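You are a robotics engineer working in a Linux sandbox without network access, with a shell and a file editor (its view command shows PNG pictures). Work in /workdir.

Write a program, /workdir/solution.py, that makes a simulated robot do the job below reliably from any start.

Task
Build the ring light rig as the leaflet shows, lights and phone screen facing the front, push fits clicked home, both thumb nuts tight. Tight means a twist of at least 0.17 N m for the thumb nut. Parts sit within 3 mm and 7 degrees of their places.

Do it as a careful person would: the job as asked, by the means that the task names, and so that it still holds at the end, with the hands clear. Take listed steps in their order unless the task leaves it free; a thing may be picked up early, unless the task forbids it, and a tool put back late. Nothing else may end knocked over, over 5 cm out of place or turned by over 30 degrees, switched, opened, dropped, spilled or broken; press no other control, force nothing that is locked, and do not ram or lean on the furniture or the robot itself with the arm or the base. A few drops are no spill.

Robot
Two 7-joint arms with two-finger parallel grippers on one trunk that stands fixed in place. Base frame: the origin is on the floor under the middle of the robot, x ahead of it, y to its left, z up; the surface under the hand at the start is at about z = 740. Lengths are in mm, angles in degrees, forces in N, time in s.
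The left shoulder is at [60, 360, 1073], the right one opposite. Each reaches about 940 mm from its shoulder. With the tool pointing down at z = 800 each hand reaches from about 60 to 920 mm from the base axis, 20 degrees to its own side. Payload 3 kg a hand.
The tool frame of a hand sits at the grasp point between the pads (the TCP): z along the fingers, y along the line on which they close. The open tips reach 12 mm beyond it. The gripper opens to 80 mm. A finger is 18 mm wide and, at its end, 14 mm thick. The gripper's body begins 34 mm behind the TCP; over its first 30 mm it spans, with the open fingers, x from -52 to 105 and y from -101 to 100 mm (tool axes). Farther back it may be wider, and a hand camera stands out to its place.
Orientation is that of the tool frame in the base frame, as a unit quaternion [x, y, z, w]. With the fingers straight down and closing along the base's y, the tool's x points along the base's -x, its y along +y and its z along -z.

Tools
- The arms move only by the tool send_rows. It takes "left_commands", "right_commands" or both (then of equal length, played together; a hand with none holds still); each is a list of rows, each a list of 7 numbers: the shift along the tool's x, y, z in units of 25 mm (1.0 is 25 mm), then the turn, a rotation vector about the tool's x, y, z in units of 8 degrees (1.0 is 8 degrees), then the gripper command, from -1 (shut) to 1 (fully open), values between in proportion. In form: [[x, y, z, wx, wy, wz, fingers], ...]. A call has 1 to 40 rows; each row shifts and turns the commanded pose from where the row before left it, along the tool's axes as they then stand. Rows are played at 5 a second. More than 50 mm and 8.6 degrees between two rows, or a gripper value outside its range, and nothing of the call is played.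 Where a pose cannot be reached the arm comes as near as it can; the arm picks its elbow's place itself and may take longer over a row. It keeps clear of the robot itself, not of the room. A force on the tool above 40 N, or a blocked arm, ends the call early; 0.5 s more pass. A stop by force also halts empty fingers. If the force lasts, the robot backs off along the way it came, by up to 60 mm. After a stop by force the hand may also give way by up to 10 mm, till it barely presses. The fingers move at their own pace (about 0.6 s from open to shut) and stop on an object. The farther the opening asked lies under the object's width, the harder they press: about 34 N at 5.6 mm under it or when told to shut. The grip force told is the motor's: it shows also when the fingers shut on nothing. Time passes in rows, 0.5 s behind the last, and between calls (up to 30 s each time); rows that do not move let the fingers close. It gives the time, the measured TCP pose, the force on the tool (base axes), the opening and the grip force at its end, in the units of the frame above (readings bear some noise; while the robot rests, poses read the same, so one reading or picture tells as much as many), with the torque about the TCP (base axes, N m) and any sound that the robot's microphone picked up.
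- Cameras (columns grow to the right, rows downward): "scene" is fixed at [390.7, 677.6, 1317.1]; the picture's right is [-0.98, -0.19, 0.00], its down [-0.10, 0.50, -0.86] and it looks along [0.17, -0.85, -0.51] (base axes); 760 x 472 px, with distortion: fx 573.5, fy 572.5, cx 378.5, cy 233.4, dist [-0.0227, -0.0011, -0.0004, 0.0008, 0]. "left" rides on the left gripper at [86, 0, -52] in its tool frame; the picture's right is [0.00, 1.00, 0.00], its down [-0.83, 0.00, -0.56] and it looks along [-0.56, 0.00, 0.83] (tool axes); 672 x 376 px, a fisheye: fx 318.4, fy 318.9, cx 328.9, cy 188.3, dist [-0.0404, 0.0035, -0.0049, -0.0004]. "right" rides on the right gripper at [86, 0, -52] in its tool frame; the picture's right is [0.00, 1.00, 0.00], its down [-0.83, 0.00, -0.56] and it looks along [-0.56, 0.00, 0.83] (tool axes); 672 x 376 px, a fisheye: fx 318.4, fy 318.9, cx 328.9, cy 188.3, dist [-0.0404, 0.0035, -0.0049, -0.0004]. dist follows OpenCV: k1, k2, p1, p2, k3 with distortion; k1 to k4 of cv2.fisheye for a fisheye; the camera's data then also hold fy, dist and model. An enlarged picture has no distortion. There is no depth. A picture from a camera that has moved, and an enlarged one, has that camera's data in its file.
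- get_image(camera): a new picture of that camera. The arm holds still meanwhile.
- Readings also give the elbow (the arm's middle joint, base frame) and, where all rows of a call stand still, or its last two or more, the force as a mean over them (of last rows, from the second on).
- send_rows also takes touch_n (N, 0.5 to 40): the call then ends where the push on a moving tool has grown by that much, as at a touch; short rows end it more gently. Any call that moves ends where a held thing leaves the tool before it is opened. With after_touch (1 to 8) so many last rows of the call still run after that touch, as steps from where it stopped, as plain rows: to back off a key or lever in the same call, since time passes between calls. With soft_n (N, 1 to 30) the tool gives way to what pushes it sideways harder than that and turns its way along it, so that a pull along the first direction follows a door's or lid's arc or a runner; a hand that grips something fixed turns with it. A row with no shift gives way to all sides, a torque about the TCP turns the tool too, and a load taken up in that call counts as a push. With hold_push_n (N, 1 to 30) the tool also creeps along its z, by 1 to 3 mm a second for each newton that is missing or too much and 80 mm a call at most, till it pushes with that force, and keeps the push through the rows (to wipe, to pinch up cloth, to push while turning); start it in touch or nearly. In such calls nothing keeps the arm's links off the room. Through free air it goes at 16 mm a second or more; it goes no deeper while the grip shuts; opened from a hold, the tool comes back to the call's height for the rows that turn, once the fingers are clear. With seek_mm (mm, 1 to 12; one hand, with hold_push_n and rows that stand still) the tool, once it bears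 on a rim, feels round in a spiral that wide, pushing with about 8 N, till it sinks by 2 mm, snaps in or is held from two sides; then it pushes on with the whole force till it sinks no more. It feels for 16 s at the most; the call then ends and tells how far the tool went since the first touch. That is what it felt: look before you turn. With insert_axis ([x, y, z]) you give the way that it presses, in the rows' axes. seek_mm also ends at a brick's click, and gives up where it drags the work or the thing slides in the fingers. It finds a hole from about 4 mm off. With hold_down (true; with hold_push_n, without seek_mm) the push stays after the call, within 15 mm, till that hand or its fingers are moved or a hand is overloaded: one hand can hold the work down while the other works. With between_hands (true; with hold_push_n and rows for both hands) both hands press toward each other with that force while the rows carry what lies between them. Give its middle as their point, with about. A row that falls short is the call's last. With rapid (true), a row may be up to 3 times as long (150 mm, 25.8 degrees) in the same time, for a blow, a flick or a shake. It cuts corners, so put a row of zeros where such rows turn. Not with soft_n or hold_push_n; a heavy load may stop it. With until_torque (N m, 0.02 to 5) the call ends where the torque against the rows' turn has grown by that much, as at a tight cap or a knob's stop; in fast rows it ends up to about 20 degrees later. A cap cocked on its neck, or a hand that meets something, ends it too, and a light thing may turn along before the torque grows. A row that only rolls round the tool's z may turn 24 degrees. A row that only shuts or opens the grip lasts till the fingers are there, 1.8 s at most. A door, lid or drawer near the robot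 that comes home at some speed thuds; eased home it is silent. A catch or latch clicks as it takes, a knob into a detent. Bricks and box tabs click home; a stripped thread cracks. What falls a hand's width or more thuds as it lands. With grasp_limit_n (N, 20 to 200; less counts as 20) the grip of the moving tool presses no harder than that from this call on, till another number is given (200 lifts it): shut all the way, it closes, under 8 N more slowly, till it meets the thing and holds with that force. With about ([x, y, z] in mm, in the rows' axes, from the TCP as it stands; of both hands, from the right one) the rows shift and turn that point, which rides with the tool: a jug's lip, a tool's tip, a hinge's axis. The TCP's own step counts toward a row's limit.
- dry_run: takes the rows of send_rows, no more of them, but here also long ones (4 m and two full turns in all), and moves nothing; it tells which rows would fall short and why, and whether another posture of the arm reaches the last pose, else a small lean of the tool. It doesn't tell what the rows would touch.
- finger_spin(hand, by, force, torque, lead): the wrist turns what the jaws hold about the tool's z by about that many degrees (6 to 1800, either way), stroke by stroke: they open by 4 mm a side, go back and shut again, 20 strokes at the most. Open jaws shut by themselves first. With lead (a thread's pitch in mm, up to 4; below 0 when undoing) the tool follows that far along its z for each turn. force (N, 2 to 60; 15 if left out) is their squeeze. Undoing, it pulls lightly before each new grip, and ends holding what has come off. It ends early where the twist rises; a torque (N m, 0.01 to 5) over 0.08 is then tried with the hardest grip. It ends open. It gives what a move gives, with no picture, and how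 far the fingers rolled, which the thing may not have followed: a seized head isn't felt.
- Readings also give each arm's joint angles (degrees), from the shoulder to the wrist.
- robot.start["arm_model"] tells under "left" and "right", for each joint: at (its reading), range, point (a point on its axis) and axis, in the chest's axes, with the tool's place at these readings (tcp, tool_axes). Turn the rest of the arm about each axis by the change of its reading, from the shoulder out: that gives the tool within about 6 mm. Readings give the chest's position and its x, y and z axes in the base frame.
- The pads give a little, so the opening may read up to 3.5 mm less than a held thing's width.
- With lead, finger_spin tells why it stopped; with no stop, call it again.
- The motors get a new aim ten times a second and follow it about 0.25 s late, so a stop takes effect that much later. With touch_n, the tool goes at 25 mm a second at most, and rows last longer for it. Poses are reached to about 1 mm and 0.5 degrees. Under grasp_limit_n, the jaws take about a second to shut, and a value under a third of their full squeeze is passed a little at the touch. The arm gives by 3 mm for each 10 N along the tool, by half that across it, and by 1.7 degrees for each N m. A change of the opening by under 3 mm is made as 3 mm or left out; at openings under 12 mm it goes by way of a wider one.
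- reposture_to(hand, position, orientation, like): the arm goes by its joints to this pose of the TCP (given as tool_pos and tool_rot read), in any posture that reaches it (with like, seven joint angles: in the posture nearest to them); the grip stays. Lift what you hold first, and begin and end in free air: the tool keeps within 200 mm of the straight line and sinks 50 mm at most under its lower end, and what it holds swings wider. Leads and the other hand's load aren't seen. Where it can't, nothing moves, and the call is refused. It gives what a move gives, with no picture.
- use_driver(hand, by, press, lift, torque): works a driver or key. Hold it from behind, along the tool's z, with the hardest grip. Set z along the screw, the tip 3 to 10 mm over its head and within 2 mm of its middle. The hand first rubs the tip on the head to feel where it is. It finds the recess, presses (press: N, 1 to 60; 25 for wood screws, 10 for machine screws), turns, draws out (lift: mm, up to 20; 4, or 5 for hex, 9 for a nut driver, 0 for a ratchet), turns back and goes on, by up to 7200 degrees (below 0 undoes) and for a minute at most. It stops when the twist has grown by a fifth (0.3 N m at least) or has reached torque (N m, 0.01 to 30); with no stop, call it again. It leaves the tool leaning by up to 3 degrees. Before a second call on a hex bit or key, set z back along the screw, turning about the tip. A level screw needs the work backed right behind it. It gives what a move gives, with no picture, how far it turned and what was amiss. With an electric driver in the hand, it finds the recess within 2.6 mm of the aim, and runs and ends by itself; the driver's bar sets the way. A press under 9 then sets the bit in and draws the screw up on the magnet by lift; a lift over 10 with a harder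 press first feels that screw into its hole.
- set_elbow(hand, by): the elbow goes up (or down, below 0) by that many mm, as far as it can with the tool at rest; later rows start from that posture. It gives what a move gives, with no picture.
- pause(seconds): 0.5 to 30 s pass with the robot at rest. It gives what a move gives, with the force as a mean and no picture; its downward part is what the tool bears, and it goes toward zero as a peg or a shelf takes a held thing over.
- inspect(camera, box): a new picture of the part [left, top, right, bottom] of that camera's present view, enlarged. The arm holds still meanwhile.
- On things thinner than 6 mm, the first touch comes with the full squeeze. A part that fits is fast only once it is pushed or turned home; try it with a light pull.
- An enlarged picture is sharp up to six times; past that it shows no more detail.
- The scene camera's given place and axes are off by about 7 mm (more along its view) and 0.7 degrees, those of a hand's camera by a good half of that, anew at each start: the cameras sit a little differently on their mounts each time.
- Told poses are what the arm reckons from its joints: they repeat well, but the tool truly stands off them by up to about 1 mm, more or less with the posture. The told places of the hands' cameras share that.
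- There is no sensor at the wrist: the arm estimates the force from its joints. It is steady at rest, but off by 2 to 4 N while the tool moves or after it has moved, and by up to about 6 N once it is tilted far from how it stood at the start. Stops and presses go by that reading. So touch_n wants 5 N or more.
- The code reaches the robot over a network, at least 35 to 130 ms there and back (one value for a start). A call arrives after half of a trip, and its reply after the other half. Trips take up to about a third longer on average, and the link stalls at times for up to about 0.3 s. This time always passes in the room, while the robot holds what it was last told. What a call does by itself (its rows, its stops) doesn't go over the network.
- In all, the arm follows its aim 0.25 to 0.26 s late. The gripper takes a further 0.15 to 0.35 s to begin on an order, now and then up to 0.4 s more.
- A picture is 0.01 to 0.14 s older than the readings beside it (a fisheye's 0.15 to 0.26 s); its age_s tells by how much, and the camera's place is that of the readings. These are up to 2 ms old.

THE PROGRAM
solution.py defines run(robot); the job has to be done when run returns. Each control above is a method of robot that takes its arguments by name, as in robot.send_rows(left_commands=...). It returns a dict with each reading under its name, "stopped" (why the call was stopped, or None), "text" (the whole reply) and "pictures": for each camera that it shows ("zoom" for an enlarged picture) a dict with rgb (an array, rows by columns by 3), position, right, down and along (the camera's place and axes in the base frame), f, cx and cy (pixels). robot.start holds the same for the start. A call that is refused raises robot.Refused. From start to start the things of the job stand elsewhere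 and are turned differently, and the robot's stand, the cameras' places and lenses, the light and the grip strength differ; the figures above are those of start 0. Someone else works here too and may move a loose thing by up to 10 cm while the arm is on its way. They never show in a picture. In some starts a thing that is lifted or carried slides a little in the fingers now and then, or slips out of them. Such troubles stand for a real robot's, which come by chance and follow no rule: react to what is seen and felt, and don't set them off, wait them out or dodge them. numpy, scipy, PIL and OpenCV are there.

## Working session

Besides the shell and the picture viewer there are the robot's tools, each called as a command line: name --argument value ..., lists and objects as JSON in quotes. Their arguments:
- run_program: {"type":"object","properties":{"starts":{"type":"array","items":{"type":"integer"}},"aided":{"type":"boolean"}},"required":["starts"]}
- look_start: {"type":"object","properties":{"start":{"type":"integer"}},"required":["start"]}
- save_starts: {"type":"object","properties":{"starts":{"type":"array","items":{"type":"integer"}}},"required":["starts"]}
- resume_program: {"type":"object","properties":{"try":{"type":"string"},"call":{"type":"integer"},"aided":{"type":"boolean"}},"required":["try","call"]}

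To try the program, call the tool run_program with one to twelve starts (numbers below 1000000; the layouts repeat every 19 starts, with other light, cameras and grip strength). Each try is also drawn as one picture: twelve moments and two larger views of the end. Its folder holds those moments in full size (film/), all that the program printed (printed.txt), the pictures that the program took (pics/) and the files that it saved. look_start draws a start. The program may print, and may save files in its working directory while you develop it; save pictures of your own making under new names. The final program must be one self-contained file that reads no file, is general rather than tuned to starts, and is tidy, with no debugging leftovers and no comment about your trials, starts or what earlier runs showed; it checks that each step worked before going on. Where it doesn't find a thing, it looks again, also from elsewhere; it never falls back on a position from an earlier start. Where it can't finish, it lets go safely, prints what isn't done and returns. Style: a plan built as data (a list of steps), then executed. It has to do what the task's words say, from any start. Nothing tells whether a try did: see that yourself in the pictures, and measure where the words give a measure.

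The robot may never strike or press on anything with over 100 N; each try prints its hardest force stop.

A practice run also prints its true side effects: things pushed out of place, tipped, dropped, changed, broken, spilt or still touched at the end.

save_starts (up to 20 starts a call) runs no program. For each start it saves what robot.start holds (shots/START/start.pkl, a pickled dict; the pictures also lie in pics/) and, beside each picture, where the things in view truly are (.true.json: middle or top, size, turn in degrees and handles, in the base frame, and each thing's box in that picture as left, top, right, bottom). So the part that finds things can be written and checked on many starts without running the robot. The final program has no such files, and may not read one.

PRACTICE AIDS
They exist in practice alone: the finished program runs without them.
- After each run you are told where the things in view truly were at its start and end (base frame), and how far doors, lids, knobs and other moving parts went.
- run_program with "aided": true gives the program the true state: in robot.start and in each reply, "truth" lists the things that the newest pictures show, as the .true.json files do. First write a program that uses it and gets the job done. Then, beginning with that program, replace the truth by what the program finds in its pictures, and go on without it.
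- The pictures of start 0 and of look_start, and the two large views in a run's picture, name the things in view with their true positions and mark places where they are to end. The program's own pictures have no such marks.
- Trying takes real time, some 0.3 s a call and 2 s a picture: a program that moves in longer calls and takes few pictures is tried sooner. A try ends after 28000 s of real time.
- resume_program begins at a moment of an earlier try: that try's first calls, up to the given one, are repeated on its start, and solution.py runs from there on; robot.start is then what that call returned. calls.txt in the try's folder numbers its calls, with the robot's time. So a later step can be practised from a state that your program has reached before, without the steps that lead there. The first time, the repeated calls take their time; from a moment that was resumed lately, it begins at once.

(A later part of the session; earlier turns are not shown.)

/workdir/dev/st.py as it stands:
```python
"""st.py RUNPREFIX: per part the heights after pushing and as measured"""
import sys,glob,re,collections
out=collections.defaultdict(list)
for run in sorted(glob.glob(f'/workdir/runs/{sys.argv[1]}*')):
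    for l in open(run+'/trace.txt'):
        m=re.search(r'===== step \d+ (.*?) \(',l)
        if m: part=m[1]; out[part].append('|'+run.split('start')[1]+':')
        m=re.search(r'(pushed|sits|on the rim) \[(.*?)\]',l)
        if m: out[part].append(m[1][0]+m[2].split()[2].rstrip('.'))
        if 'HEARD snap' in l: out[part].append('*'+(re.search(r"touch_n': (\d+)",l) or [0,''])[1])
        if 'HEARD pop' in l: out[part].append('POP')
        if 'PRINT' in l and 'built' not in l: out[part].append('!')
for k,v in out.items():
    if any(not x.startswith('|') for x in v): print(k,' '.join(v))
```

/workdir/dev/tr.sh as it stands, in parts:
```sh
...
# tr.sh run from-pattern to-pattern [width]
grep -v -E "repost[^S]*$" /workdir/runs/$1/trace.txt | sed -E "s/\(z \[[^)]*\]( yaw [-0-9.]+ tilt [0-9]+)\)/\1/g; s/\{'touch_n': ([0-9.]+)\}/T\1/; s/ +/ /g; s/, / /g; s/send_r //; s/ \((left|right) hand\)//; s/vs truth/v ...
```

```bash
cd /workdir && for s in 18 21 23; do echo "--- $s"; grep -B9 -A3 "PRINT.*\(askew\|did not\)" runs/030_start$s/trace.txt | grep -v "facing\|repost" | sed -E "s/ +/ /g; s/\{'touch_n': ([0-9.]+)\}/t\1/; s/ M\[[^]]*\]//" | cut -c1-215; done
```

```text
--- 18
[478 t1161] l send_r 1 t8.0 -> [645.5, -29.3, 963.2] F[0.9, 1.6, 0.6] w34.1/1
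[480 t1164] l send_r 3 t8.0 -> [644.6, -28.4, 959.3] F[1.4, 2.7, 1.1] w34.1/1
[481 t1165] l send_r 1 -> [644.6, -28.3, 958.5] F[0.5, 1.0, 1.2] w39.1/0
[482 t1168] l send_r 14 t8.0 -> [646.4, -28.4, 939.6] F[-0.2, 4.8, 2.4] w39.4/1
[482 t1168] pushed [-1.1 0.6 4.8 0.2 0.2 0. ]
[483 t1169] l send_r 1 -> [645.2, -29.2, 938.4] F[-1.3, 3.1, 1.1] w50.4/0
[484 t1171] l send_r 5 -> [610.3, -10.1, 982.8] F[0.0, 3.1, 0.3] w50.4/0
[489 t1172] #39 fit [0.53 0.52] [0.67 0.73]: foam windshield [640.3 -26.4 953.3] vs truth [0.3 1.6 0.3] (z [925.0, 981.0] yaw 156.0 tilt 18); microphone [645.9 -29.4 903.5] vs truth [-0.1 1.6 -0.5] (z [868.0, 939.0]
[489 t1172] foam windshield sits [-0.1 0.2 18.2 16.9 0.5 0. ]
[489 t1172] PRINT foam windshield: the foam windshield sits askew
[489 t1172] route left 0.1 grasp [ 0. 0. 22.] [ 0. -0.3 -1. ] w38
--- 21
[166 t323] r send_r 1 t8.0 -> [699.3, -121.8, 908.8] F[-1.1, -2.7, 2.7] w27.8/30
[168 t325] r send_r 1 t8.0 -> [700.3, -121.3, 908.8] F[-1.4, -1.4, 1.5] w27.8/31
[170 t330] r send_r 25 t8.0 -> [700.4, -122.4, 886.7] F[0.5, -0.3, 1.7] w27.8/30 STOP row 19 (right hand): touch
[170 t330] lowered [ 0.1 0.9 -0.7 0. 0. 0.2]
[170 t330] pushed [ 0.1 0.9 -0.7 0. 0. 0.2]
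[171 t332] r send_r 1 -> [700.4, -122.4, 886.5] F[0.7, -0.5, 1.0] w39.8/0
[172 t333] r send_r 5 -> [700.5, -121.9, 946.4] F[-0.3, 0.7, 0.4] w39.8/0
[177 t334] #18 fit [0.53 0.49] [0.54 0.56]: microphone holder [ 692.6 -144.8 874.4] vs truth [ 0.6 -0.8 -0.6] (z [855.0, 895.0] yaw -107.0 tilt 9); cross bar [ 643.5 -236.1 866.3] vs truth [ 0.5 -0.1 0.3] (z [843.0,
[177 t334] microphone holder sits [-0. 0.5 1.5 9.2 0.1 -1.5]
[177 t334] PRINT microphone holder: the microphone holder sits askew
[177 t334] route right 2.2 grasp [-56. 0. 26.] [ 0. -0. -1.] w30
[179 t340] r send_r 1 -> [689.5, -112.8, 952.1] F[2.2, -1.7, -1.0] w45.8/0
--- 23
[31 t75] route right 0.0 grasp [ 0. 10. 34.] [ 0. -0. -1.] w16
[34 t112] r send_r 1 -> [798.0, -120.2, 844.4] F[0.8, 2.2, 0.4] w31.7/0
[36 t113] #3 locate: base [ 789.8 -126. 761. ] vs truth [-0.2 -1. 0. ] (z [740.0, 782.0] yaw -53.0 tilt 0)
[37 t117] r send_r 4 t8.0 -> [797.8, -120.0, 773.5] F[0.9, 1.6, 2.7] w31.7/0
[38 t118] r send_r 1 -> [797.8, -120.0, 773.4] F[0.7, 1.6, 2.5] w0.0/24
[39 t120] r send_r 1 -> [797.8, -120.0, 773.4] F[0.8, 1.5, 2.5] w32.0/0
[40 t121] r send_r 3 -> [797.8, -120.5, 844.4] F[0.2, 1.3, 0.6] w32.0/0
[40 t121] PRINT the fingers shut to 0 mm and did not find the base
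[42 t122] #4 locate: base NONE
[43 t122] #5 search: base [750.8 -92.1 761. ] vs truth [-0.2 -1.1 0. ] (z [740.0, 782.0] yaw -62.0 tilt 0)
--
[206 t350] r send_r 1 t8.0 -> [686.3, -184.1, 924.8] F[-0.8, 1.7, 0.9] w25.9/31
[208 t354] r send_r 25 t8.0 -> [685.5, -185.5, 914.7] F[-0.2, 1.2, 2.1] w25.9/31 STOP row 11 (right hand): touch
[208 t354] lowered [ 0.4 -0.5 12. -0.1 0.3 0.1]
[209 t357] r send_r 23 t14 -> [685.1, -186.5, 913.3] F[-2.0, 0.5, 4.8] w25.9/31 STOP row 11 (right hand): touch
[209 t357] pushed [ 1.5 -0.7 10.4 -0.2 0.1 0.1]
[210 t358] r send_r 1 -> [685.0, -186.4, 913.3] F[-0.1, 2.6, 2.1] w38.1/0
[211 t360] r send_r 6 -> [681.0, -197.7, 970.6] F[-1.1, 2.1, 1.3] w38.1/0
[216 t361] #25 fit [0.48 0.51] [0.51 0.59]: fill light [ 691.4 -175.9 884.5] vs truth [ 0.4 0.1 -0.5] (z [854.0, 915.0] yaw -107.0 tilt 9); cross bar [694.2 -66.8 866.1] vs truth [1.2 0.2 0.1] (z [843.0, 890.0] yaw 
[216 t361] fill light sits [ 0.8 -0.4 2.2 -8.1 0.3 -1.4]
[216 t361] PRINT fill light: the fill light sits askew
[216 t361] route right 1.0 grasp [50. 0. 36.] [ 0. 0. -1.] w26
[218 t367] r send_r 1 -> [697.0, -198.6, 962.3] F[-0.4, 1.1, 2.0] w41.9/0
--
[503 t1149] l send_r 1 -> [580.3, 47.5, 828.8] F[0.7, -2.4, -0.5] w54.1/0
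[505 t1150] #44 locate: foam windshield NONE
[506 t1150] #45 search: foam windshield [581.6 48.1 758.8] vs truth [-0.4 0.1 0.8] (z [739.0, 778.0] yaw -155.0 tilt 88)
[507 t1155] l send_r 4 t8.0 -> [580.8, 46.8, 758.6] F[1.1, -1.6, 0.4] w54.1/0
[508 t1156] l send_r 1 -> [580.3, 47.2, 758.6] F[1.3, -1.4, 0.7] w38.1/0
[509 t1157] l send_r 1 -> [580.3, 47.2, 758.6] F[1.6, -1.3, 0.8] w34.6/0
[510 t1158] l send_r 1 -> [580.3, 47.2, 758.6] F[1.4, -1.5, 0.5] w54.4/0
[511 t1160] l send_r 3 -> [580.2, 47.8, 828.9] F[1.1, -1.9, 0.2] w54.4/0
[511 t1160] PRINT the fingers shut to 35 mm and did not find the foam windshield
[513 t1161] #46 locate: foam windshield NONE
[514 t1161] #47 search: foam windshield [581.6 47.5 758.8] vs truth [-0.4 -0.5 0.8] (z [739.0, 778.0] yaw -156.0 tilt 88)
[514 t1161] route left 3.1 grasp [ 0. 0. 22.] [ 0. 1. -0.] w38
```

```bash
cd /workdir && python3 dev/st.py 030 2>&1 | cut -c1-260 | head -40
```

```text
base |17: |18: |21: |23: ! |27: |30:
column |17: *23 p0.1 s0.5 |18: *16 p0.3 s0.4 |21: *23 p0.3 s0.3 |23: *23 p0.3 s0.3 |27: *23 p0.3 s0.6 |30: *23 p0.6 s0.1
cross bar |17: ! o30.3 p0.1 s-0.4 |18: o29.9 p0.2 s-0.5 |21: p0.2 s-0.5 |23: p0.3 s-0.6 |27: o31.1 p0.7 s-0.4 |30: o29.7 p-0.1 s-0.7
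microphone holder |17: p-2 s-0.1 |18: p-1.3 s-0.1 |21: p-0.7 s1.5 ! p-2.9 s-0.5 |23: p-2.1 s0.2 |27: p-1.7 s-0.1 |30: p-1.7 s-0.6
fill light |17: p-2.8 s0.2 |18: p-3.1 s0.1 |21: p-6.4 s0 |23: p10.4 s2.2 ! p-5.5 s-0 |27: p-4.3 s0.9 |30: p-3.8 s-0.1
first thumb nut |17: p-0.4 s6 s0 |18: p4.5 s6.1 s0.1 |21: p2.8 s6.2 s0.2 |23: p4.5 s6 s-0 |27: p1.5 s6.2 s0 |30: p4.1 s6.1 s0.1
second thumb nut |17: p3.5 s15.2 ! ! ! ! ! ! ! ! ! |18: p3.4 s6.3 s0.2 |21: o8.8 p2.9 s6.3 s0.3 |23: p4 s6.2 s0.3 |27: o8.3 p2.5 s6.6 s0.5 |30: p4.2 s6 s0
microphone |18: *31 p-9.7 s0.9 |21: *23 p-12.4 s0.2 |23: *23 p-11.7 s1.1 |27: *23 p-27.1 s0.6 |30: *23 p-12.2 s0.6
foam windshield |18: p4.8 s18.2 ! p4.6 s2 *8 s0.6 |21: p4.5 s1.8 *8 s0.4 |23: ! p4.2 s1.5 *8 s0.2 |27: p4.7 s2.1 *8 s0.5 |30: p4.1 s3.5 *8 s2
ring light |18: *16 p0.7 s-0.1 |21: *16 p1 s-0.4 |23: *23 p-0.8 s0.4 |27: *16 p0.6 s0.1 |30: *16 p-0.4 s-0.1
phone cradle |18: p4.8 s1.3 s1.2 * s-0 |21: p5.2 s1.5 s1.3 * s-0 |23: p4.5 s1.7 s1.2 * s-0.1 |27: p4.1 s1.3 s1.4 * s0.1 |30: p3.5 s1.3 s1.5 * s0.2
phone |18: p1.1 s1 |21: p0.5 s-0.9 |23: p1.7 s0.2 |27: p1.2 s0.3 |30: p0.4 s1
```

```bash
cd /workdir && wc -l src/*.py && cat src/00_header.py src/80_plan.py src/50_cell.py
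```

```text
    31 src/00_header.py
   219 src/10_geometry.py
   178 src/20_parts.py
   174 src/30_views.py
   229 src/35_finding.py
   160 src/40_kinematics.py
   196 src/50_cell.py
   327 src/60_planning.py
   266 src/65_looking.py
   527 src/70_skills.py
    76 src/80_plan.py
  2383 total
"""Builds the ring light rig with two arms.

The hand cameras find the parts by colour and measure them by fitting their shapes to the pictures' edges.
Grasps, handovers and ways through the air are planned against everything that was found. PLAN, at the end
of this file, lists the leaflet's steps; run() carries them out, checks each one and repeats it if it failed.
"""

import copy
import itertools
from collections import namedtuple
from functools import cached_property, partial

import cv2
import numpy as np
from scipy.sparse.csgraph import dijkstra
from scipy.spatial import ConvexHull
from scipy.spatial.distance import cdist
from scipy.spatial.transform import Rotation

TABLE, BASE_HEIGHT = 740.0, 20.0
SIDES = ("left", "right")


class Trouble(Exception):
    """Something did not go as planned; the step can be tried again."""


class Refusal(Trouble):
    """The robot has refused a call."""


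# ---------------------------------------------------------------------------------------------
# The plan
# ---------------------------------------------------------------------------------------------

# All things, in the order in which they are searched for.
THINGS = [("base", base), ("leaflet", leaflet), ("ring light", ring_light), ("cross bar", bar), ("phone", phone),
          ("microphone holder", holder), ("phone cradle", cradle), ("fill light", fill_light),
          ("microphone", microphone), ("foam windshield", foam), ("first thumb nut", thumb_nut),
          ("second thumb nut", thumb_nut), ("column", column), ("phone rest", phone_rest)]

# A part goes on its host, at `seat` in the host's frame, coming straight down over the last `depth` mm.
Step = namedtuple("Step", "skill part host seat depth", defaults=[None, None, None])
PLAN = [
    Step(explore, "table"),
    Step(stand, "base"),
    Step(make_room, "loose parts"),
    Step(push_on, "column", "base", (0, 10, 20), 22),
    Step(set_on, "cross bar", "column", (0, 0, 90), 34),
    Step(set_on, "microphone holder", "cross bar", (-70, 0, 12), 19),
    Step(set_on, "fill light", "cross bar", (70, 0, 12), 19),
    Step(screw_on, "first thumb nut", "cross bar", (-70, 0, 18), 13),
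    Step(screw_on, "second thumb nut", "cross bar", (70, 0, 18), 13),
    Step(push_on, "microphone", "microphone holder", (-56, 0, 6), 26),
    Step(slip_on, "foam windshield", "microphone", (0, 0, 45), 26),
    Step(push_on, "ring light", "column", (0, 0, 102), 22),
    Step(clamp_on, "phone cradle", "cross bar", (0, -52, 12), 18),
    Step(ease_on, "phone", "phone cradle", (0, 0, 26), 28),
]
TRIES = 8


def carry_out(cell, step):
    """Tries a step until it has worked, starting from clear of the rig once it has failed twice; tells whether it has."""
    for failures in range(TRIES):
        try:
            for arm in 2 * cell.arms:
                if failures > 1 and not arm.load:
                    park(arm)
            if cell.missing() and not cell.unexplored:
                look_around(cell)
            step.skill(cell, step)
            return True
        except Trouble as trouble:
            print(f"{step.part}: {trouble}")
    return False


def finish(cell):
    """Lays down what the hands still hold, and takes them clear."""
    for arm in cell.arms:
        try:
            if arm.load:
                put_aside(arm)
        except Trouble as trouble:
            print(trouble)
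    for arm in 2 * cell.arms:
        try:
            park(arm)
        except Trouble as trouble:
            print(trouble)


def run(robot):
    cell = Cell(robot, {name: Thing(name, kind()) for name, kind in THINGS})
    todo = list(PLAN)
    while Dev.resume and trace_step(cell, todo[0]): todo.pop(0)  # dev
    for step in list(todo):
        if trace_step(cell, step): return  # dev
        if carry_out(cell, step):
            todo.remove(step)
        elif not (step.host and cell.things[step.part].mounted):
            break
    finish(cell)
    print("Not done: " + ", ".join(step.part for step in todo) if todo else "The rig is built.")


# ---------------------------------------------------------------------------------------------
# The robot, and what it believes about the room
# ---------------------------------------------------------------------------------------------

class Thing:
    """A thing in the room. Its pose is None for as long as it is not known. Once mounted it is part of the rig."""

    def __init__(self, name, kind):
        self.name, self.kind, self.pose = name, kind, None
        self.mounted = self.clicked = False
        self.bad_grasps = []


class Arm:
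    """One arm with its hand and camera. While it holds a load, `grasp` is the tool's pose in the load's frame,
    and `sure` tells whether that can be trusted."""

    def __init__(self, cell, side):
        self.cell, self.side, self.model = cell, side, Kinematics(cell.reading, side)
        self.mount, self.wood = np.eye(4), None
        self.wide = View(cell.reading["pictures"][side], side, self.mount, None, np.zeros(3))
        self.opening, self.load, self.grasp, self.held_width, self.sure = 80.0, None, None, 0.0, True

    def read(self, name):
        return np.array(self.cell.reading[f"{self.side}_{name}"], float)

    @property
    def other(self):
        return self.cell.arms[1 - SIDES.index(self.side)]

    @property
    def tool(self):
        return pose(self.read("tool_pos"), Rotation.from_quat(self.read("tool_rot")).as_matrix())

    @property
    def joints(self):
        return self.read("joint angles")

    @property
    def width(self):
        return float(self.read("grip_width"))

    def balls(self, q=None, tools=None):
        """The balls of arm and hand in these postures, or in the present one."""
        if q is None:
            centres, radii = self.balls(self.joints[None], self.tool)
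            return centres[0], radii
        return joined(self.model.balls(q), hand_balls(self.model.forward(q) if tools is None else tools, self.width))

    def rows(self, goals, step, swing):
        """Rows that take the tool along straight lines through these poses."""
        rows, now = [], self.tool
        for goal in goals:
            twist = to_twist(inverse(now) @ goal)
            count = int(np.ceil(max(np.linalg.norm(twist[:3]) / step, np.linalg.norm(twist[3:]) / swing, 0.1)))
            for k in range(count):
                along = twist[:3] @ turn(twist[3:] * k / count)[:3, :3]
                rows.append([*along / count / 25, *twist[3:] / count / 8, self.opening / 40 - 1])
            now = goal
        return np.array(rows).tolist()

    def move(self, *goals, step=25.0, swing=6.0, **options):
        """Moves through these poses; tells whether it was stopped on the way."""
        rows = self.rows(goals, step, swing)
        for first in range(0, len(rows), 40):
            if self.cell.call("send_rows", **{f"{self.side}_commands": rows[first:first + 40]}, **options)["stopped"]:
                return not self.cell.false_alarm() or self.move(goals[-1], step=step, swing=swing, **options)
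        return False

    def glide(self, *goals, step=25.0):
        """Moves through poses that should be in free air."""
        if self.move(*goals, step=step):
            raise Trouble(f"the {self.side} arm was stopped: {self.cell.reading['stopped']}")

    def reposture(self, goal, q, halvings=3):
        """Turns the joints to a posture; in two halves if the robot refuses to go there at once."""
        try:
            self.cell.call("reposture_to", hand=self.side, position=goal[:3, 3].tolist(), like=q.tolist(),
                           orientation=Rotation.from_matrix(goal[:3, :3]).as_quat().tolist())
        except Refusal:
            if not halvings:
                raise
            middle = (self.joints + q) / 2
            self.reposture(self.model.forward(middle)[0], middle, halvings - 1)
            self.reposture(goal, q, halvings - 1)
        if self.cell.false_alarm():
            self.reposture(goal, q, halvings)
        if self.cell.reading["stopped"]:
            raise Trouble(f"the {self.side} arm was stopped: {self.cell.reading['stopped']}")

    def grip(self, opening):
        self.opening = float(np.clip(opening, 0, 80))
        self.move(self.tool)

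    def take(self, thing, grasp, width):
        """Shuts the fingers on a thing that is this wide between them; on a soft one so little that it stays round."""
        if thing.kind.soft:
            self.grip(width)
        self.grip(width - 3.8 if thing.kind.soft else 0)
        force, give = (0.25, 8) if thing.kind.soft else (3, 5)
        if self.read("finger_force") < force or not width - give < self.width < width + 3:
            missed = self.width
            self.grip(width + 16)
            raise Trouble(f"the fingers shut to {missed:.0f} mm and did not find the {thing.name}")
        self.load, self.grasp, self.held_width, self.sure = thing, grasp, self.width, True
        thing.mounted = False

    def release(self, opening):
        self.load = None
        self.grip(opening)

    def look(self, points=None):
        """A picture of the hand's camera: the whole view, or enlarged around these points."""
        self.cell.rest()
        if points is None:
            return self.view(self.cell.robot.get_image(camera=self.side)["pictures"][self.side])
        pixels = self.wide.pixels(apply(inverse(self.tool @ CAMERA @ self.mount), points))
        low, high = np.clip(pixels.min(0), 0, self.wide.size), np.clip(pixels.max(0), 0, self.wide.size)
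        half = np.clip(np.max(high - low) / 2 + 8, 56, 180)
        middle = np.clip((low + high) / 2, half, self.wide.size - half)
        box = np.r_[middle - half, middle + half].round().astype(int).tolist()
        return self.view(self.cell.robot.inspect(camera=self.side, box=box)["pictures"]["zoom"])

    def view(self, picture):
        return View(picture, self.side, self.mount, joined(self.balls(), self.other.balls()), self.wood)


class Cell:
    """The robot at its table."""

    def __init__(self, robot, things):
        self.robot, self.reading, self.things = robot, robot.start, things
        self.moving, self.clicks, self.pops, self.rng = False, 0, 0, np.random.default_rng(0)
        self.arms = [Arm(self, side) for side in SIDES]
        self.table = np.array([(300.0, -950.0), (1000.0, 550.0)])
        self.unexplored = [(Shape([box((300, 1000), (-950, 550), (TABLE, 910), "wood"),
                                   box((760, 1000), (-600, 300), (TABLE, 1010), "wood")], step=100), np.eye(4))]

    def call(self, control, **arguments):
        """Calls the robot and keeps track of what its hands hold."""
        try:
            self.reading, self.moving = getattr(self.robot, control)(**arguments), control != "pause"
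        except self.robot.Refused as refusal:
            raise Refusal(f"the robot refused: {refusal}") from None
        trace_call(self, control, arguments)  # dev
        self.clicks += "snap" in str(self.reading.get("heard"))
        self.pops += "pop" in str(self.reading.get("heard"))
        for arm in self.arms:
            load = arm.load
            if load and not load.kind.soft and (arm.read("finger_force") < 3 or arm.width < 0.6 * arm.held_width - 1):
                arm.load = load.pose = None
                raise Trouble(f"the {load.name} slipped out of the fingers")
            if load:
                load.pose = arm.tool @ inverse(arm.grasp)
        return self.reading

    def false_alarm(self):
        """Whether the last call ended only for a loss that is already known, or a soft load that is hard to feel."""
        return "left the tool" in str(self.reading["stopped"])

    def rest(self):
        if self.moving:
            self.call("pause", seconds=0.5)

    def placed(self, skip=()):
        return [thing for thing in self.things.values() if thing.pose is not None and thing not in skip]

    def rig(self, skip=()):
        return [thing for thing in self.placed(skip) if thing.mounted]

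    def missing(self):
        return [thing for thing in self.things.values() if thing.pose is None and thing.name != "phone rest"]

    def holder(self, thing):
        return next((arm for arm in self.arms if arm.load is thing), None)

    def shapes(self, skip=()):
        return [(thing.kind.hull, thing.pose) for thing in self.placed(skip)]

    def obstacles(self, skip=()):
        return self.shapes(skip) + self.unexplored

    def room(self, centres, radii, skip=(), enough=15):
        """For each set of balls its distance from the things and from the wall behind the table."""
        wall = np.min(self.table[1, 0] - centres[..., 0] - radii, 1)
        return np.minimum(wall, clearance(centres, radii, self.obstacles(skip), enough))


def above_table(centres, radii):
    return np.min(centres[..., 2] - radii, 1) - TABLE


def before_robot(centres, radii):
    return np.min(centres[..., 0] - radii, 1) - 170
```

```bash
cd /workdir && cat src/70_skills.py
```

```text
# ---------------------------------------------------------------------------------------------
# Fetching and laying down
# ---------------------------------------------------------------------------------------------

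TOUCH, LIGHT, GENTLE, FIRM, HARD = 8.0, (14,), (14, 19, 25), (16, 23, 31), (16, 23, 31, 36)
FROM_ABOVE = turn(X, 180)


def close_in(arm, thing, grasp, width):
    """Moves the open fingers around a thing and shuts them; draws back if that fails."""
    goal, hover = thing.pose @ grasp, arm.tool
    arm.move(goal @ shift(z=-40), goal, touch_n=TOUCH)
    try:
        if apart(arm.tool, goal)[0] > 3:
            raise Trouble(f"the fingers met something on the way to the {thing.name}")
        arm.take(thing, grasp, width)
    except Trouble:
        arm.move(hover)
        raise


def fingertips_at(spot, leans):
    """Tool poses from above in which the tips of the shut fingers end at a spot."""
    return np.array([pose(spot) @ turn(Z, yaw) @ turn(Y, lean) @ FROM_ABOVE @ shift(z=-12)
                     for yaw in range(0, 360, 30) for lean in leans])


def shoves(cell, thing, stroke):
    """The holds of the shut fingers behind a thing from which they can push it by this stroke."""
    points, middle = apply(thing.pose, thing.kind.outer_points), apply(thing.pose, thing.kind.weight_at)
    path = apply(np.array([shift(*stroke * share + 3 * Z) for share in (0.3, 0.6, 1.0)]), points)
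    if not inside(cell.table, path, 20).all() or cell.room(path, np.zeros(len(points)), [thing]).min() < 0:
        return []
    behind = middle + unit(stroke) * (np.min((points - middle) @ unit(stroke)) - 20)
    tools = fingertips_at((*behind[:2], points[:, 2].min() + 8), range(-45, 46, 15))
    tools = tools[clearance(*hand_balls(tools, 0), [(thing.kind.hull, thing.pose)], 3) > 2]
    grasps, found = Grasps(inverse(thing.pose) @ tools, np.zeros(len(tools)), np.zeros(len(tools))), []
    for arm in cell.arms:
        starts, ends = (holds(arm, thing, (T @ thing.pose)[None], grasps, PRESSING) for T in (shift(), shift(*stroke)))
        found += [Route(starts.cost[k], arm, pick_out(starts, k)) for k in np.flatnonzero(np.isin(starts.number, ends.number))[:1]]
    return found


def shove(cell, thing):
    """Pushes a thing that no hand can grasp toward where one can."""
    here, options = thing.pose, []
    for stroke in level(circle(90, 12), 0):
        found = shoves(cell, thing, stroke)
        thing.pose = shift(*0.85 * stroke) @ here
        after = min(picks(arm, thing).cost.min(initial=20) for arm in cell.arms) + thing.pose[0, 3] / 100 if found else 0
        options += [(cost + after, arm, hold, stroke) for cost, arm, hold in found]
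        thing.pose = here
    if not options:
        raise Trouble(f"no hand can get at the {thing.name}")
    _, arm, hold, stroke = min(options, key=lambda option: option[0])
    tool = hold.place @ hold.grasp
    trace(f"shove {arm.side} {stroke} from {tool[:3, 3]} {tool[:3, 2]}")  # dev
    arm.grip(0)
    travel(arm, shift(z=PRESSING.rise) @ tool, hold.q)
    arm.move(tool, shift(*stroke) @ tool, step=5, touch_n=TOUCH)
    thing.pose = shift(*0.85 * (arm.tool - tool)[:3, 3] * (1, 1, 0)) @ here
    arm.glide(shift(*PRESSING.rise * Z - 0.1 * stroke) @ arm.tool, step=10)
    arm.grip(60)
    look_closer(arm, thing)
    if thing.pose is None:
        raise Trouble(f"the {thing.name} has rolled away")


def pick(cell, task):
    """Lifts a task's thing by a grasp from which it can get to its goal; gives the arm that holds it."""
    thing = task.thing
    for _ in range(5):
        cost, arm, hold = route(cell, task)
        if arm is None:
            shove(cell, thing)
            continue
        trace(f"route {arm.side} {cost:.1f} grasp {hold.grasp[:3, 3].round()} {hold.grasp[:3, 2].round(1)} w{hold.width}")  # dev
        thing.pose = hold.place
        if not make_way_to(arm, hold.place @ hold.grasp @ shift(z=-PICKING.back), hold.q):
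            thing.bad_grasps.append(hold.place @ hold.grasp)
            continue
        arm.grip(hold.width + PICKING.spare)
        if not locate(arm, thing):
            continue
        try:
            close_in(arm, thing, hold.grasp, hold.width)
        except Trouble as trouble:
            print(trouble)
            if locate(arm, thing):
                thing.bad_grasps.append(thing.pose @ hold.grasp)
            continue
        arm.glide(shift(z=PICKING.rise) @ arm.tool, step=10)
        return arm
    raise Trouble(f"the {thing.name} could not be picked up")


def hand_over(giver, task):
    """Passes the load to the other hand, in a grasp by which that can put it at its goal, if there is a way to."""
    taker, thing, cell = giver.other, giver.load, giver.cell
    wanted = best_per_grasp(puts(taker, task, thing.kind.grasps))
    meeting = thing.kind.light and exchange(giver, thing, giver.grasp, giver.held_width, wanted)
    if meeting:
        travel(giver, meeting.at @ giver.grasp, meeting.giver_q)
        travel(taker, thing.pose @ meeting.grasp @ shift(z=-70), meeting.taker_q)
        taker.grip(meeting.width + 14)
        views = both_look(cell, around(thing))
        results = [fit([guess], views, cell.shapes([thing])) for guess in [in_fingers(giver, 4), *slides(giver, views)]]
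        thing.pose = unsquashed(max(results, key=lambda result: result.support[0]).poses[0])
        trace_look(cell, views, [thing], [thing.pose], f"handover {[r.support.round(2) for r in results]}")  # dev
        before, giver.grasp = giver.grasp, inverse(thing.pose) @ giver.tool
        if max(apart(before, giver.grasp)) > 5:
            raise Trouble(f"the {thing.name} has slid in the fingers")
        close_in(taker, thing, meeting.grasp, meeting.width)
        let_go(giver, Sweep(10, 0, 70))


def bring(cell, task):
    """Gets a task's thing above its goal, into a hand that can put it there; gives that arm and the exact goal."""
    for _ in range(3):
        arm = cell.holder(task.thing) or pick(cell, task)
        if arm.sure and not len(puts(arm, task).cost):
            hand_over(arm, task)
            arm = cell.holder(task.thing)
        ends = puts(arm, task)
        if arm.sure and len(ends.cost):
            best = np.argmin(ends.cost + np.linalg.norm(ends.q - arm.joints, axis=1) / 200)
            travel(arm, shift(z=task.sweep.rise) @ ends.place[best] @ arm.grasp, ends.q[best])
            return arm, ends.place[best]
        put_aside(arm, task)
    raise Trouble(f"no hand can get the {task.thing.name} to its place")


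def let_go(arm, sweep):
    arm.release(arm.held_width + sweep.spare + (6 if arm.load.kind.soft else 2))
    arm.glide(arm.tool @ shift(z=-sweep.back), step=12)


def lay_down(arm, place):
    """Lowers the load from just above a place on the table until it stands, and lets go."""
    thing = arm.load
    if not arm.move(shift(z=10) @ place @ arm.grasp, step=8, touch_n=TOUCH):
        arm.move(shift(z=-10) @ place @ arm.grasp, step=1.5, touch_n=TOUCH)
    thing.pose = levelled(thing.pose, place, thing.kind.shape.middle)
    let_go(arm, LAYING)
    locate(arm, thing)


def put_aside(arm, task=None):
    """Lays the load on a free spot of the table; with a task, so that it can best be taken anew for that.
    If the grasp allows none of the poses in which it rests, it is set down as it hangs."""
    thing, cell, held, choices = arm.load, arm.cell, arm.load.pose, []
    lowest = lambda T: apply(T, thing.kind.shape.points)[:, 2].min()
    hanging = FROM_ABOVE @ inverse(arm.grasp)
    hanging = shift(z=-min(lowest(hanging), -15)) @ hanging
    wish = (cell.table[0, 0] + 150, 0.4 * arm.model.shoulder[1])
    for rest, yaw in itertools.product([rest for rest in thing.kind.rests if lowest(rest) < 1] + [hanging], range(0, 360, 45)):
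        turned = turn(Z, yaw) @ rest
        twins = (turned @ thing.kind.symmetry @ arm.grasp)[:, 2]
        if np.any((twins[:, 2] < -0.2) & (np.abs(twins[:, 1]) < 0.3)) and (not choices or task and rest is not hanging):
            spots = free_spots(cell, thing, turned[None], wish)[:200:8, None] @ thing.kind.symmetry
            ends = holds(arm, thing, spots.reshape(-1, 4, 4), present_grasp(arm), LAYING, lenient=rest is hanging)
            if len(ends.cost):
                thing.pose = ends.place[0]
                choices.append((ends.cost[0] + (route(cell, task).cost if task else 0), pick_out(ends, 0)))
                thing.pose = held
    if not choices:
        raise Trouble(f"there is no place to lay the {thing.name} down")
    end = min(choices, key=lambda choice: choice[0])[1]
    travel(arm, shift(z=LAYING.rise) @ end.place @ arm.grasp, end.q)
    lay_down(arm, end.place)


# ---------------------------------------------------------------------------------------------
# Building
# ---------------------------------------------------------------------------------------------

PITCH, THREAD, STROKE, TIGHT = 1.0, 6.0, 80, 0.25
HOME, DEEPEST, BAR_THICKNESS = 2.0, 15.0, 12.0
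SPINNING = Sweep(spare=16, rise=0, back=60, rolls=tuple(np.linspace(-STROKE / 2, STROKE / 2, 5)))
MOUNTING, CLAMPING = Sweep(spare=10, rise=30, back=60), Sweep(spare=11, rise=0, back=60)


def task_of(cell, step):
    sweep = MOUNTING._replace(rise=MOUNTING.rise + step.depth)
    return Task(cell.things[step.part], cell.things[step.host].pose @ shift(*step.seat), sweep)


def foreseen_cost(cell, step):
    """The cost of a step once all earlier parts are on the rig. It is infinite only if the part's place is out of reach."""
    poses = {thing: thing.pose for thing in cell.things.values()}
    for earlier in PLAN[:PLAN.index(step)]:
        if earlier.host:
            cell.things[earlier.part].pose = task_of(cell, earlier).goal
    task = task_of(cell, step)
    cost = min(route(cell, task).cost, LAYING_ANEW)
    task.thing.pose = task.goal
    later_holds = {screw_on: spinning_holds, clamp_on: clamping_holds}.get(step.skill)
    if cost == LAYING_ANEW and not any(len(puts(arm, task, task.thing.kind.grasps).cost) for arm in cell.arms):
        cost = np.inf
    elif later_holds and not later_holds(cell, task.thing):
        cost = np.inf
    for thing, T in poses.items():
        thing.pose = T
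    return cost


def building_cost(cell, limit):
    """The cost of all mounting steps, as far as it stays below the limit. An awkward part can be moved beforehand."""
    total = 0.0
    for step in PLAN:
        if step.host and total < limit:
            cost = foreseen_cost(cell, step)
            movable = AWKWARD < cost < np.inf and any(len(picks(arm, cell.things[step.part]).cost) for arm in cell.arms)
            total += min(cost, AWKWARD - 1 if movable else 100) ** 1.5
    return total


def rearrange(cell, thing, yaws, wish, cost_at):
    """Moves a thing to the cheapest of some free spots near the wished one, unless it is better where it lies."""
    here, tried = thing.pose, []
    flat = pose((0, 0, here[2, 3] - TABLE), here[:3, :3])
    best, least = here, np.inf
    for spot in [here, *free_spots(cell, thing, np.array([turn(Z, yaw) @ flat for yaw in yaws]), wish)]:
        if len(tried) < 14 and not any(apart(spot, other)[0] + 2 * apart(spot, other)[1] < 65 for other in tried):
            thing.pose = spot
            cost = cost_at(least) + 3 * bool(tried)
            thing.pose = here
            trace(f"{thing.name[:4]} at {spot[:2, 3].round()} {np.degrees(np.arctan2(spot[1, 0], spot[0, 0])):.0f}: {cost:.1f}")  # dev
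            if cost < least and (not tried or route(cell, Task(thing, spot, LAYING)).cost < AWKWARD):
                best, least = spot, cost
            tried.append(spot)
    if best is not here:
        lay_down(*bring(cell, Task(thing, best, LAYING)))


def empty_hands(cell):
    for arm in cell.arms:
        if arm.load:
            put_aside(arm)


def stand(cell, step):
    """Stands the base where all parts can be brought to it, with its front toward the robot."""
    def cost_at(limit):
        ahead, aside = base.pose[:2, 3] - wish
        cost = (ahead / 150) ** 2 + (aside / 80) ** 2 + (aside / 190) ** 6 + (angle_between(base.pose[:3, 1], X) / 30) ** 2
        return cost + building_cost(cell, limit - cost)

    empty_hands(cell)
    base, wish = cell.things[step.part], (cell.table[0, 0] + 220, -120)
    facing = np.degrees(np.arctan2(base.pose[0, 0], base.pose[1, 0])) + 180
    rearrange(cell, base, facing + np.array([0, -15, 15, -30, 30]), wish, cost_at)
    base.mounted = True


def make_room(cell, step):
    """Moves the parts that would be hard to get at once the rig stands."""
    empty_hands(cell)
    middle = cell.things["base"].pose[1, 3]
    for later in PLAN:
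        if later.host and foreseen_cost(cell, later) > AWKWARD:
            part = cell.things[later.part]
            wish = cell.table[0, 0] + 160, middle + np.copysign(290, part.pose[1, 3] - middle)
            rearrange(cell, part, range(0, 360, 45), wish, lambda limit: foreseen_cost(cell, later))


def offset(part, seat):
    """The twist by which a part is off a seat."""
    twist = to_twist(inverse(part.kind.twin(seat, part.pose)) @ part.pose)
    return twist * (1, 1, 1, 1, 1, not part.kind.round)


def steer(arm, goal):
    """Moves to a goal nearby, and once more if the readings at rest show the tool beside it."""
    for _ in range(2):
        stopped = arm.move(goal, step=8, swing=3, touch_n=TOUCH)
        arm.cell.rest()
        if stopped or apart(arm.tool, goal)[0] < 0.6:
            break


def line_up(arm, step):
    """Measures and steers until the load hangs right over its peg, stud or socket; gives its seat as it is now."""
    part, host, planned = arm.load, arm.cell.things[step.host], arm.grasp
    for gap, reach in ((6, 7), (2.5, 4), (2.5, 3), (2.5, 3)):
        focus = apply(host.pose, np.add(step.seat, (0, 0, step.depth)))
        seat = part.kind.twin(measure(arm, host, focus, reach) @ shift(*step.seat), part.pose)
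        off = offset(part, seat)
        trace(f"{part.name} off {off.round(1)}")  # dev
        slid, turned = apart(planned, arm.grasp)
        if turned > 15 or max(slid, turned) > 4 and not len(puts(arm, task_of(arm.cell, step)).cost):
            raise Trouble(f"the {part.name} does not sit in the fingers as planned")
        steer(arm, seat @ shift(z=step.depth + gap) @ arm.grasp)
        if gap < 6 and np.linalg.norm(off[:2]) < 1.2 and np.linalg.norm(off[3:]) < 2:
            break
    return seat


def push(arm, down, force):
    """Moves the tool on in this direction until it meets this force."""
    arm.move(shift(*(8 + force) * down) @ arm.tool, step=1.0, touch_n=force)


def seek(arm, down):
    """Feels round on a rim, pressing lightly in this direction, until the load sinks in."""
    arm.move(arm.tool, hold_push_n=TOUCH, seek_mm=3, insert_axis=(down @ arm.tool[:3, :3]).tolist())


def lower(arm, step, seat, forces, short):
    """Lowers the load onto its host, and pushes with each of these forces in turn until it clicks or is no more
    than `short` above its seat. Tells whether it got past the rim, or as far as it was meant to. A soft load would
    jam while it is squashed, so from the host's tip on the fingers only guide it."""
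    part, cell, clicks, rim = arm.load, arm.cell, arm.cell.clicks, step.depth - 5
    if part.kind.soft:
        arm.move(seat @ shift(z=step.depth - 2) @ arm.grasp, step=1.5, touch_n=TOUCH)
        arm.grip(part.kind.pinches[0].width + 1)
    arm.move(seat @ shift(z=-DEEPEST if forces else short) @ arm.grasp, step=1.5, touch_n=TOUCH)
    if forces and offset(part, seat)[2] > rim:
        trace(f"on the rim {offset(part, seat).round(1)}")  # dev
        seek(arm, -seat[:3, 2])
    for force in forces:
        height = offset(part, seat)[2]
        trace(f"lowered {offset(part, seat).round(1)}")  # dev
        if height < max(short + 1.5, -DEEPEST) or cell.clicks > clicks or force > forces[0] and height > rim:
            break
        push(arm, -seat[:3, 2], force)
    trace(f"pushed {offset(part, seat).round(1)}")  # dev
    return offset(part, seat)[2] < max(rim, short + 1.5)


def insert(cell, step, forces, short):
    """Fetches a part and puts it on its host. If it only meets the rim, it is lifted, lined up anew and aimed a
    little nearer to the watching camera or farther from it, for that is the way in which pictures tell least."""
    task, host = task_of(cell, step), cell.things[step.host]
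    arm, place = bring(cell, task)
    part, clicks = arm.load, cell.clicks
    watch(arm.other, apply(place, (0, 0, step.depth)), [part, host], sweep_poses(place @ arm.grasp, task.sweep))
    away = unit((place - arm.other.tool @ CAMERA)[:3, 3] * (1, 1, 0))
    for nudge in (0, -1.5, 1.5, 0):
        seat = shift(*nudge * away) @ line_up(arm, step)
        if nudge:
            steer(arm, shift(*nudge * away) @ arm.tool)
        above = shift(z=8) @ arm.tool
        try:
            entered = lower(arm, step, seat, forces, short)
        except Trouble:
            arm.move(above, step=8)
            raise
        if entered:
            part.mounted = True
            let_go(arm, task.sweep)
            part.clicked = cell.clicks > clicks
            return
        arm.glide(above, step=8)
    raise Trouble(f"the {part.name} does not go onto the {host.name}")


def height_on_host(cell, step):
    """Measures how far a part stands above its seat, and its pose. If it does not stand there, it counts as loose."""
    part, host = cell.things[step.part], cell.things[step.host]
    part.pose = seat = part.kind.twin(host.pose @ shift(*step.seat), part.pose)
    views = both_look(cell, around(part, 18)) + both_look(cell, None)
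    for tilts in ([np.eye(4)], [turn(axis, angle) for axis in (X, Y) for angle in (-4, 0, 4)]):
        guesses = [Guess(part.kind.shape, seat @ shift(z=z) @ tilt, seat, np.array([2, 2, 4, 2, 2, 3.0]))
                   for z in range(0, 6 if part.clicked else step.depth, 5) for tilt in tilts]
        result = fit_on_rig(cell, views, part, guesses, host, 5)
        if result.support[0] > GOOD_SUPPORT:
            break
    part.pose = result.poses[0]
    off = offset(part, result.poses[1] @ shift(*step.seat))
    trace(f"{part.name} sits {off.round(1)}")  # dev
    if not part.clicked and result.support[0] < SUPPORT:
        part.mounted, part.pose = False, None
        raise Trouble(f"the {part.name} is not on the {host.name}")
    if not part.clicked and (np.linalg.norm(off[:2]) > 4 or np.linalg.norm(off[3:]) > 7):
        part.mounted = False
        raise Trouble(f"the {part.name} sits askew")
    height = 0.0 if part.clicked and (off[2] < 2 * HOME or result.support[0] < SUPPORT + 0.1) else off[2]
    part.pose = host.pose @ shift(*step.seat) @ shift(z=height * (height > HOME)) @ turn(Z, np.clip(off[5], -4, 4))
    return height, result.poses[0]


def best_holds(cell, part, tools, width, sweep):
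    """For each arm that can get at a mounted part with one of these tool poses: the cost, the arm and its hold."""
    best, grasps = [], Grasps(np.array(tools), np.full(len(tools), width), np.zeros(len(tools)))
    for arm in cell.arms:
        found = holds(arm, part, part.pose @ part.kind.symmetry, grasps, sweep)
        cost = found.cost + np.linalg.norm(found.q - arm.joints, axis=1) / 100
        best += [Route(cost.min(), arm, pick_out(found, cost.argmin()))] if len(cost) else []
    return sorted(best, key=lambda option: option.cost)


def spinning_holds(cell, nut):
    return best_holds(cell, nut, [shift(z=20) @ FROM_ABOVE], 25, SPINNING)


def pressing_holds(cell, part):
    """The tips of the shut fingers lie on top of the part."""
    return best_holds(cell, part, fingertips_at(part.kind.shape.high * Z, range(-30, 31, 15)), 0, PRESSING)


def clamping_holds(cell, part):
    """One finger lies on top of the part, and the other one under the cross bar."""
    top, underside = part.kind.shape.high[2], -BAR_THICKNESS
    tools = [turn(Z, yaw) @ pose((0, 0, (top + underside) / 2), axes(Y, up)) for yaw in range(-30, 31, 15) for up in (Z, -Z)]
    return best_holds(cell, part, tools, top - underside + 3, CLAMPING)


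def hover_over(cell, part, options, sweep):
    """Takes one hand over a mounted part and the other one to where it can watch; gives the first and its hold."""
    for _, arm, hold in options:
        tool = hold.place @ hold.grasp
        if make_way_to(arm, shift(z=sweep.rise) @ tool @ shift(z=-sweep.back), hold.q):
            arm.grip(hold.width + sweep.spare)
            watch(arm.other, part.pose[:3, 3], [part], sweep_poses(tool, sweep))
            return arm, hold
    raise Trouble(f"no hand can get at the {part.name}")


def press(cell, step, forces=HARD):
    """Presses a part down with the tips of the shut fingers, with each of these forces in turn until it clicks."""
    part, clicks = cell.things[step.part], cell.clicks
    arm, hold = hover_over(cell, part, pressing_holds(cell, part), PRESSING)
    tool, hover = hold.place @ hold.grasp, arm.tool
    arm.move(shift(z=10) @ tool, step=8, touch_n=TOUCH)
    arm.move(shift(z=-20) @ tool, step=1.5, touch_n=TOUCH)
    for force in forces:
        if cell.clicks == clicks:
            push(arm, -Z, force)
    arm.glide(hover, step=8)
    arm.grip(60)
    part.clicked |= cell.clicks > clicks


def clamp(cell, step):
    """Squeezes a part onto the cross bar between the fingers, which puts no load on the rest of the rig."""
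    part, clicks = cell.things[step.part], cell.clicks
    arm, hold = hover_over(cell, part, clamping_holds(cell, part), CLAMPING)
    height, seen = height_on_host(cell, step)
    tool, hover = part.kind.twin(seen, hold.place) @ shift(z=-height) @ hold.grasp, arm.tool
    if height < CLAMPING.spare - 4:
        steer(arm, tool @ shift(z=-30))
        steer(arm, tool)
        if apart(arm.tool, tool)[0] < 2:
            arm.grip(0)
            arm.grip(0)
            arm.grip(80)
        arm.glide(tool @ shift(z=-30), hover, step=12)
    part.clicked |= cell.clicks > clicks


def secure(cell):
    """Presses the ring light home again if a load on the cross bar has levered it off its peg."""
    if cell.pops and cell.things["ring light"].mounted:
        cell.pops = 0
        press(cell, step_of(cell.things["ring light"]))


def set_on(cell, step, forces=LIGHT, short=0):
    """A part that only has to be put on; it is pressed lightly if it stays too high."""
    part = cell.things[step.part]
    if not part.mounted:
        insert(cell, step, forces, short)
    for last in (False, True):
        secure(cell)
        if height_on_host(cell, step)[0] < HOME:
            return
        if not last:
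            press(cell, step, LIGHT)
    part.mounted = False
    raise Trouble(f"the {part.name} does not go all the way down")


def push_on(cell, step, forces=FIRM, short=-np.inf, means=(press,)):
    """A push fit. Until it has clicked and is down on its seat, these further means are used in turn."""
    part = cell.things[step.part]
    if not part.mounted:
        insert(cell, step, forces, short)
    for further in (*means, None):
        secure(cell)
        if height_on_host(cell, step)[0] < HOME and part.clicked:
            return
        if further:
            further(cell, step)
    raise Trouble(f"the {part.name} has not clicked home")


def slip_on(cell, step):
    """A soft push fit. It slides down its host, and a light press clicks it home."""
    push_on(cell, step, forces=(), short=4, means=(partial(press, forces=GENTLE),))


def clamp_on(cell, step):
    """A push fit on the cross bar's short arm, where a push from above would lever the ring light off."""
    push_on(cell, step, forces=(), short=4, means=(clamp, press))


def ease_on(cell, step):
    """A part that is put on the cross bar's short arm without any push."""
    set_on(cell, step, forces=(), short=1)


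def screw_on(cell, step):
    """A thumb nut: it is set on its stud, then spun down stroke by stroke until it is tight."""
    nut = cell.things[step.part]
    if not nut.mounted:
        insert(cell, step, LIGHT, short=THREAD)
    nut.pose = cell.things[step.host].pose @ shift(*step.seat)
    arm, hold = hover_over(cell, nut, spinning_holds(cell, nut), SPINNING)
    height, seen = height_on_host(cell, step)
    first = pose(apply(seen, hold.grasp[:3, 3]), (hold.place @ hold.grasp)[:3, :3]) @ turn(Z, -STROKE / 2)
    hover, tight = arm.tool, False
    steer(arm, first @ shift(z=-25))
    steer(arm, first)
    for k in range(int((THREAD + 3) / PITCH * 360 / STROKE)):
        back = arm.tool @ turn(Z, to_twist(inverse(arm.tool) @ first)[5])
        arm.move(back, first @ shift(z=min(k * STROKE / 360 * PITCH, height)), swing=23)
        stopped = cell.call("finger_spin", hand=arm.side, by=STROKE, lead=PITCH, torque=TIGHT)["stopped"]
        if stopped:
            tight = "torque asked" in stopped
            break
    arm.grip(arm.opening)
    arm.glide(arm.tool @ shift(z=-25), hover, step=12)
    if height_on_host(cell, step)[0] > HOME or not tight:
        raise Trouble(f"the {nut.name} is not tight yet")
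```

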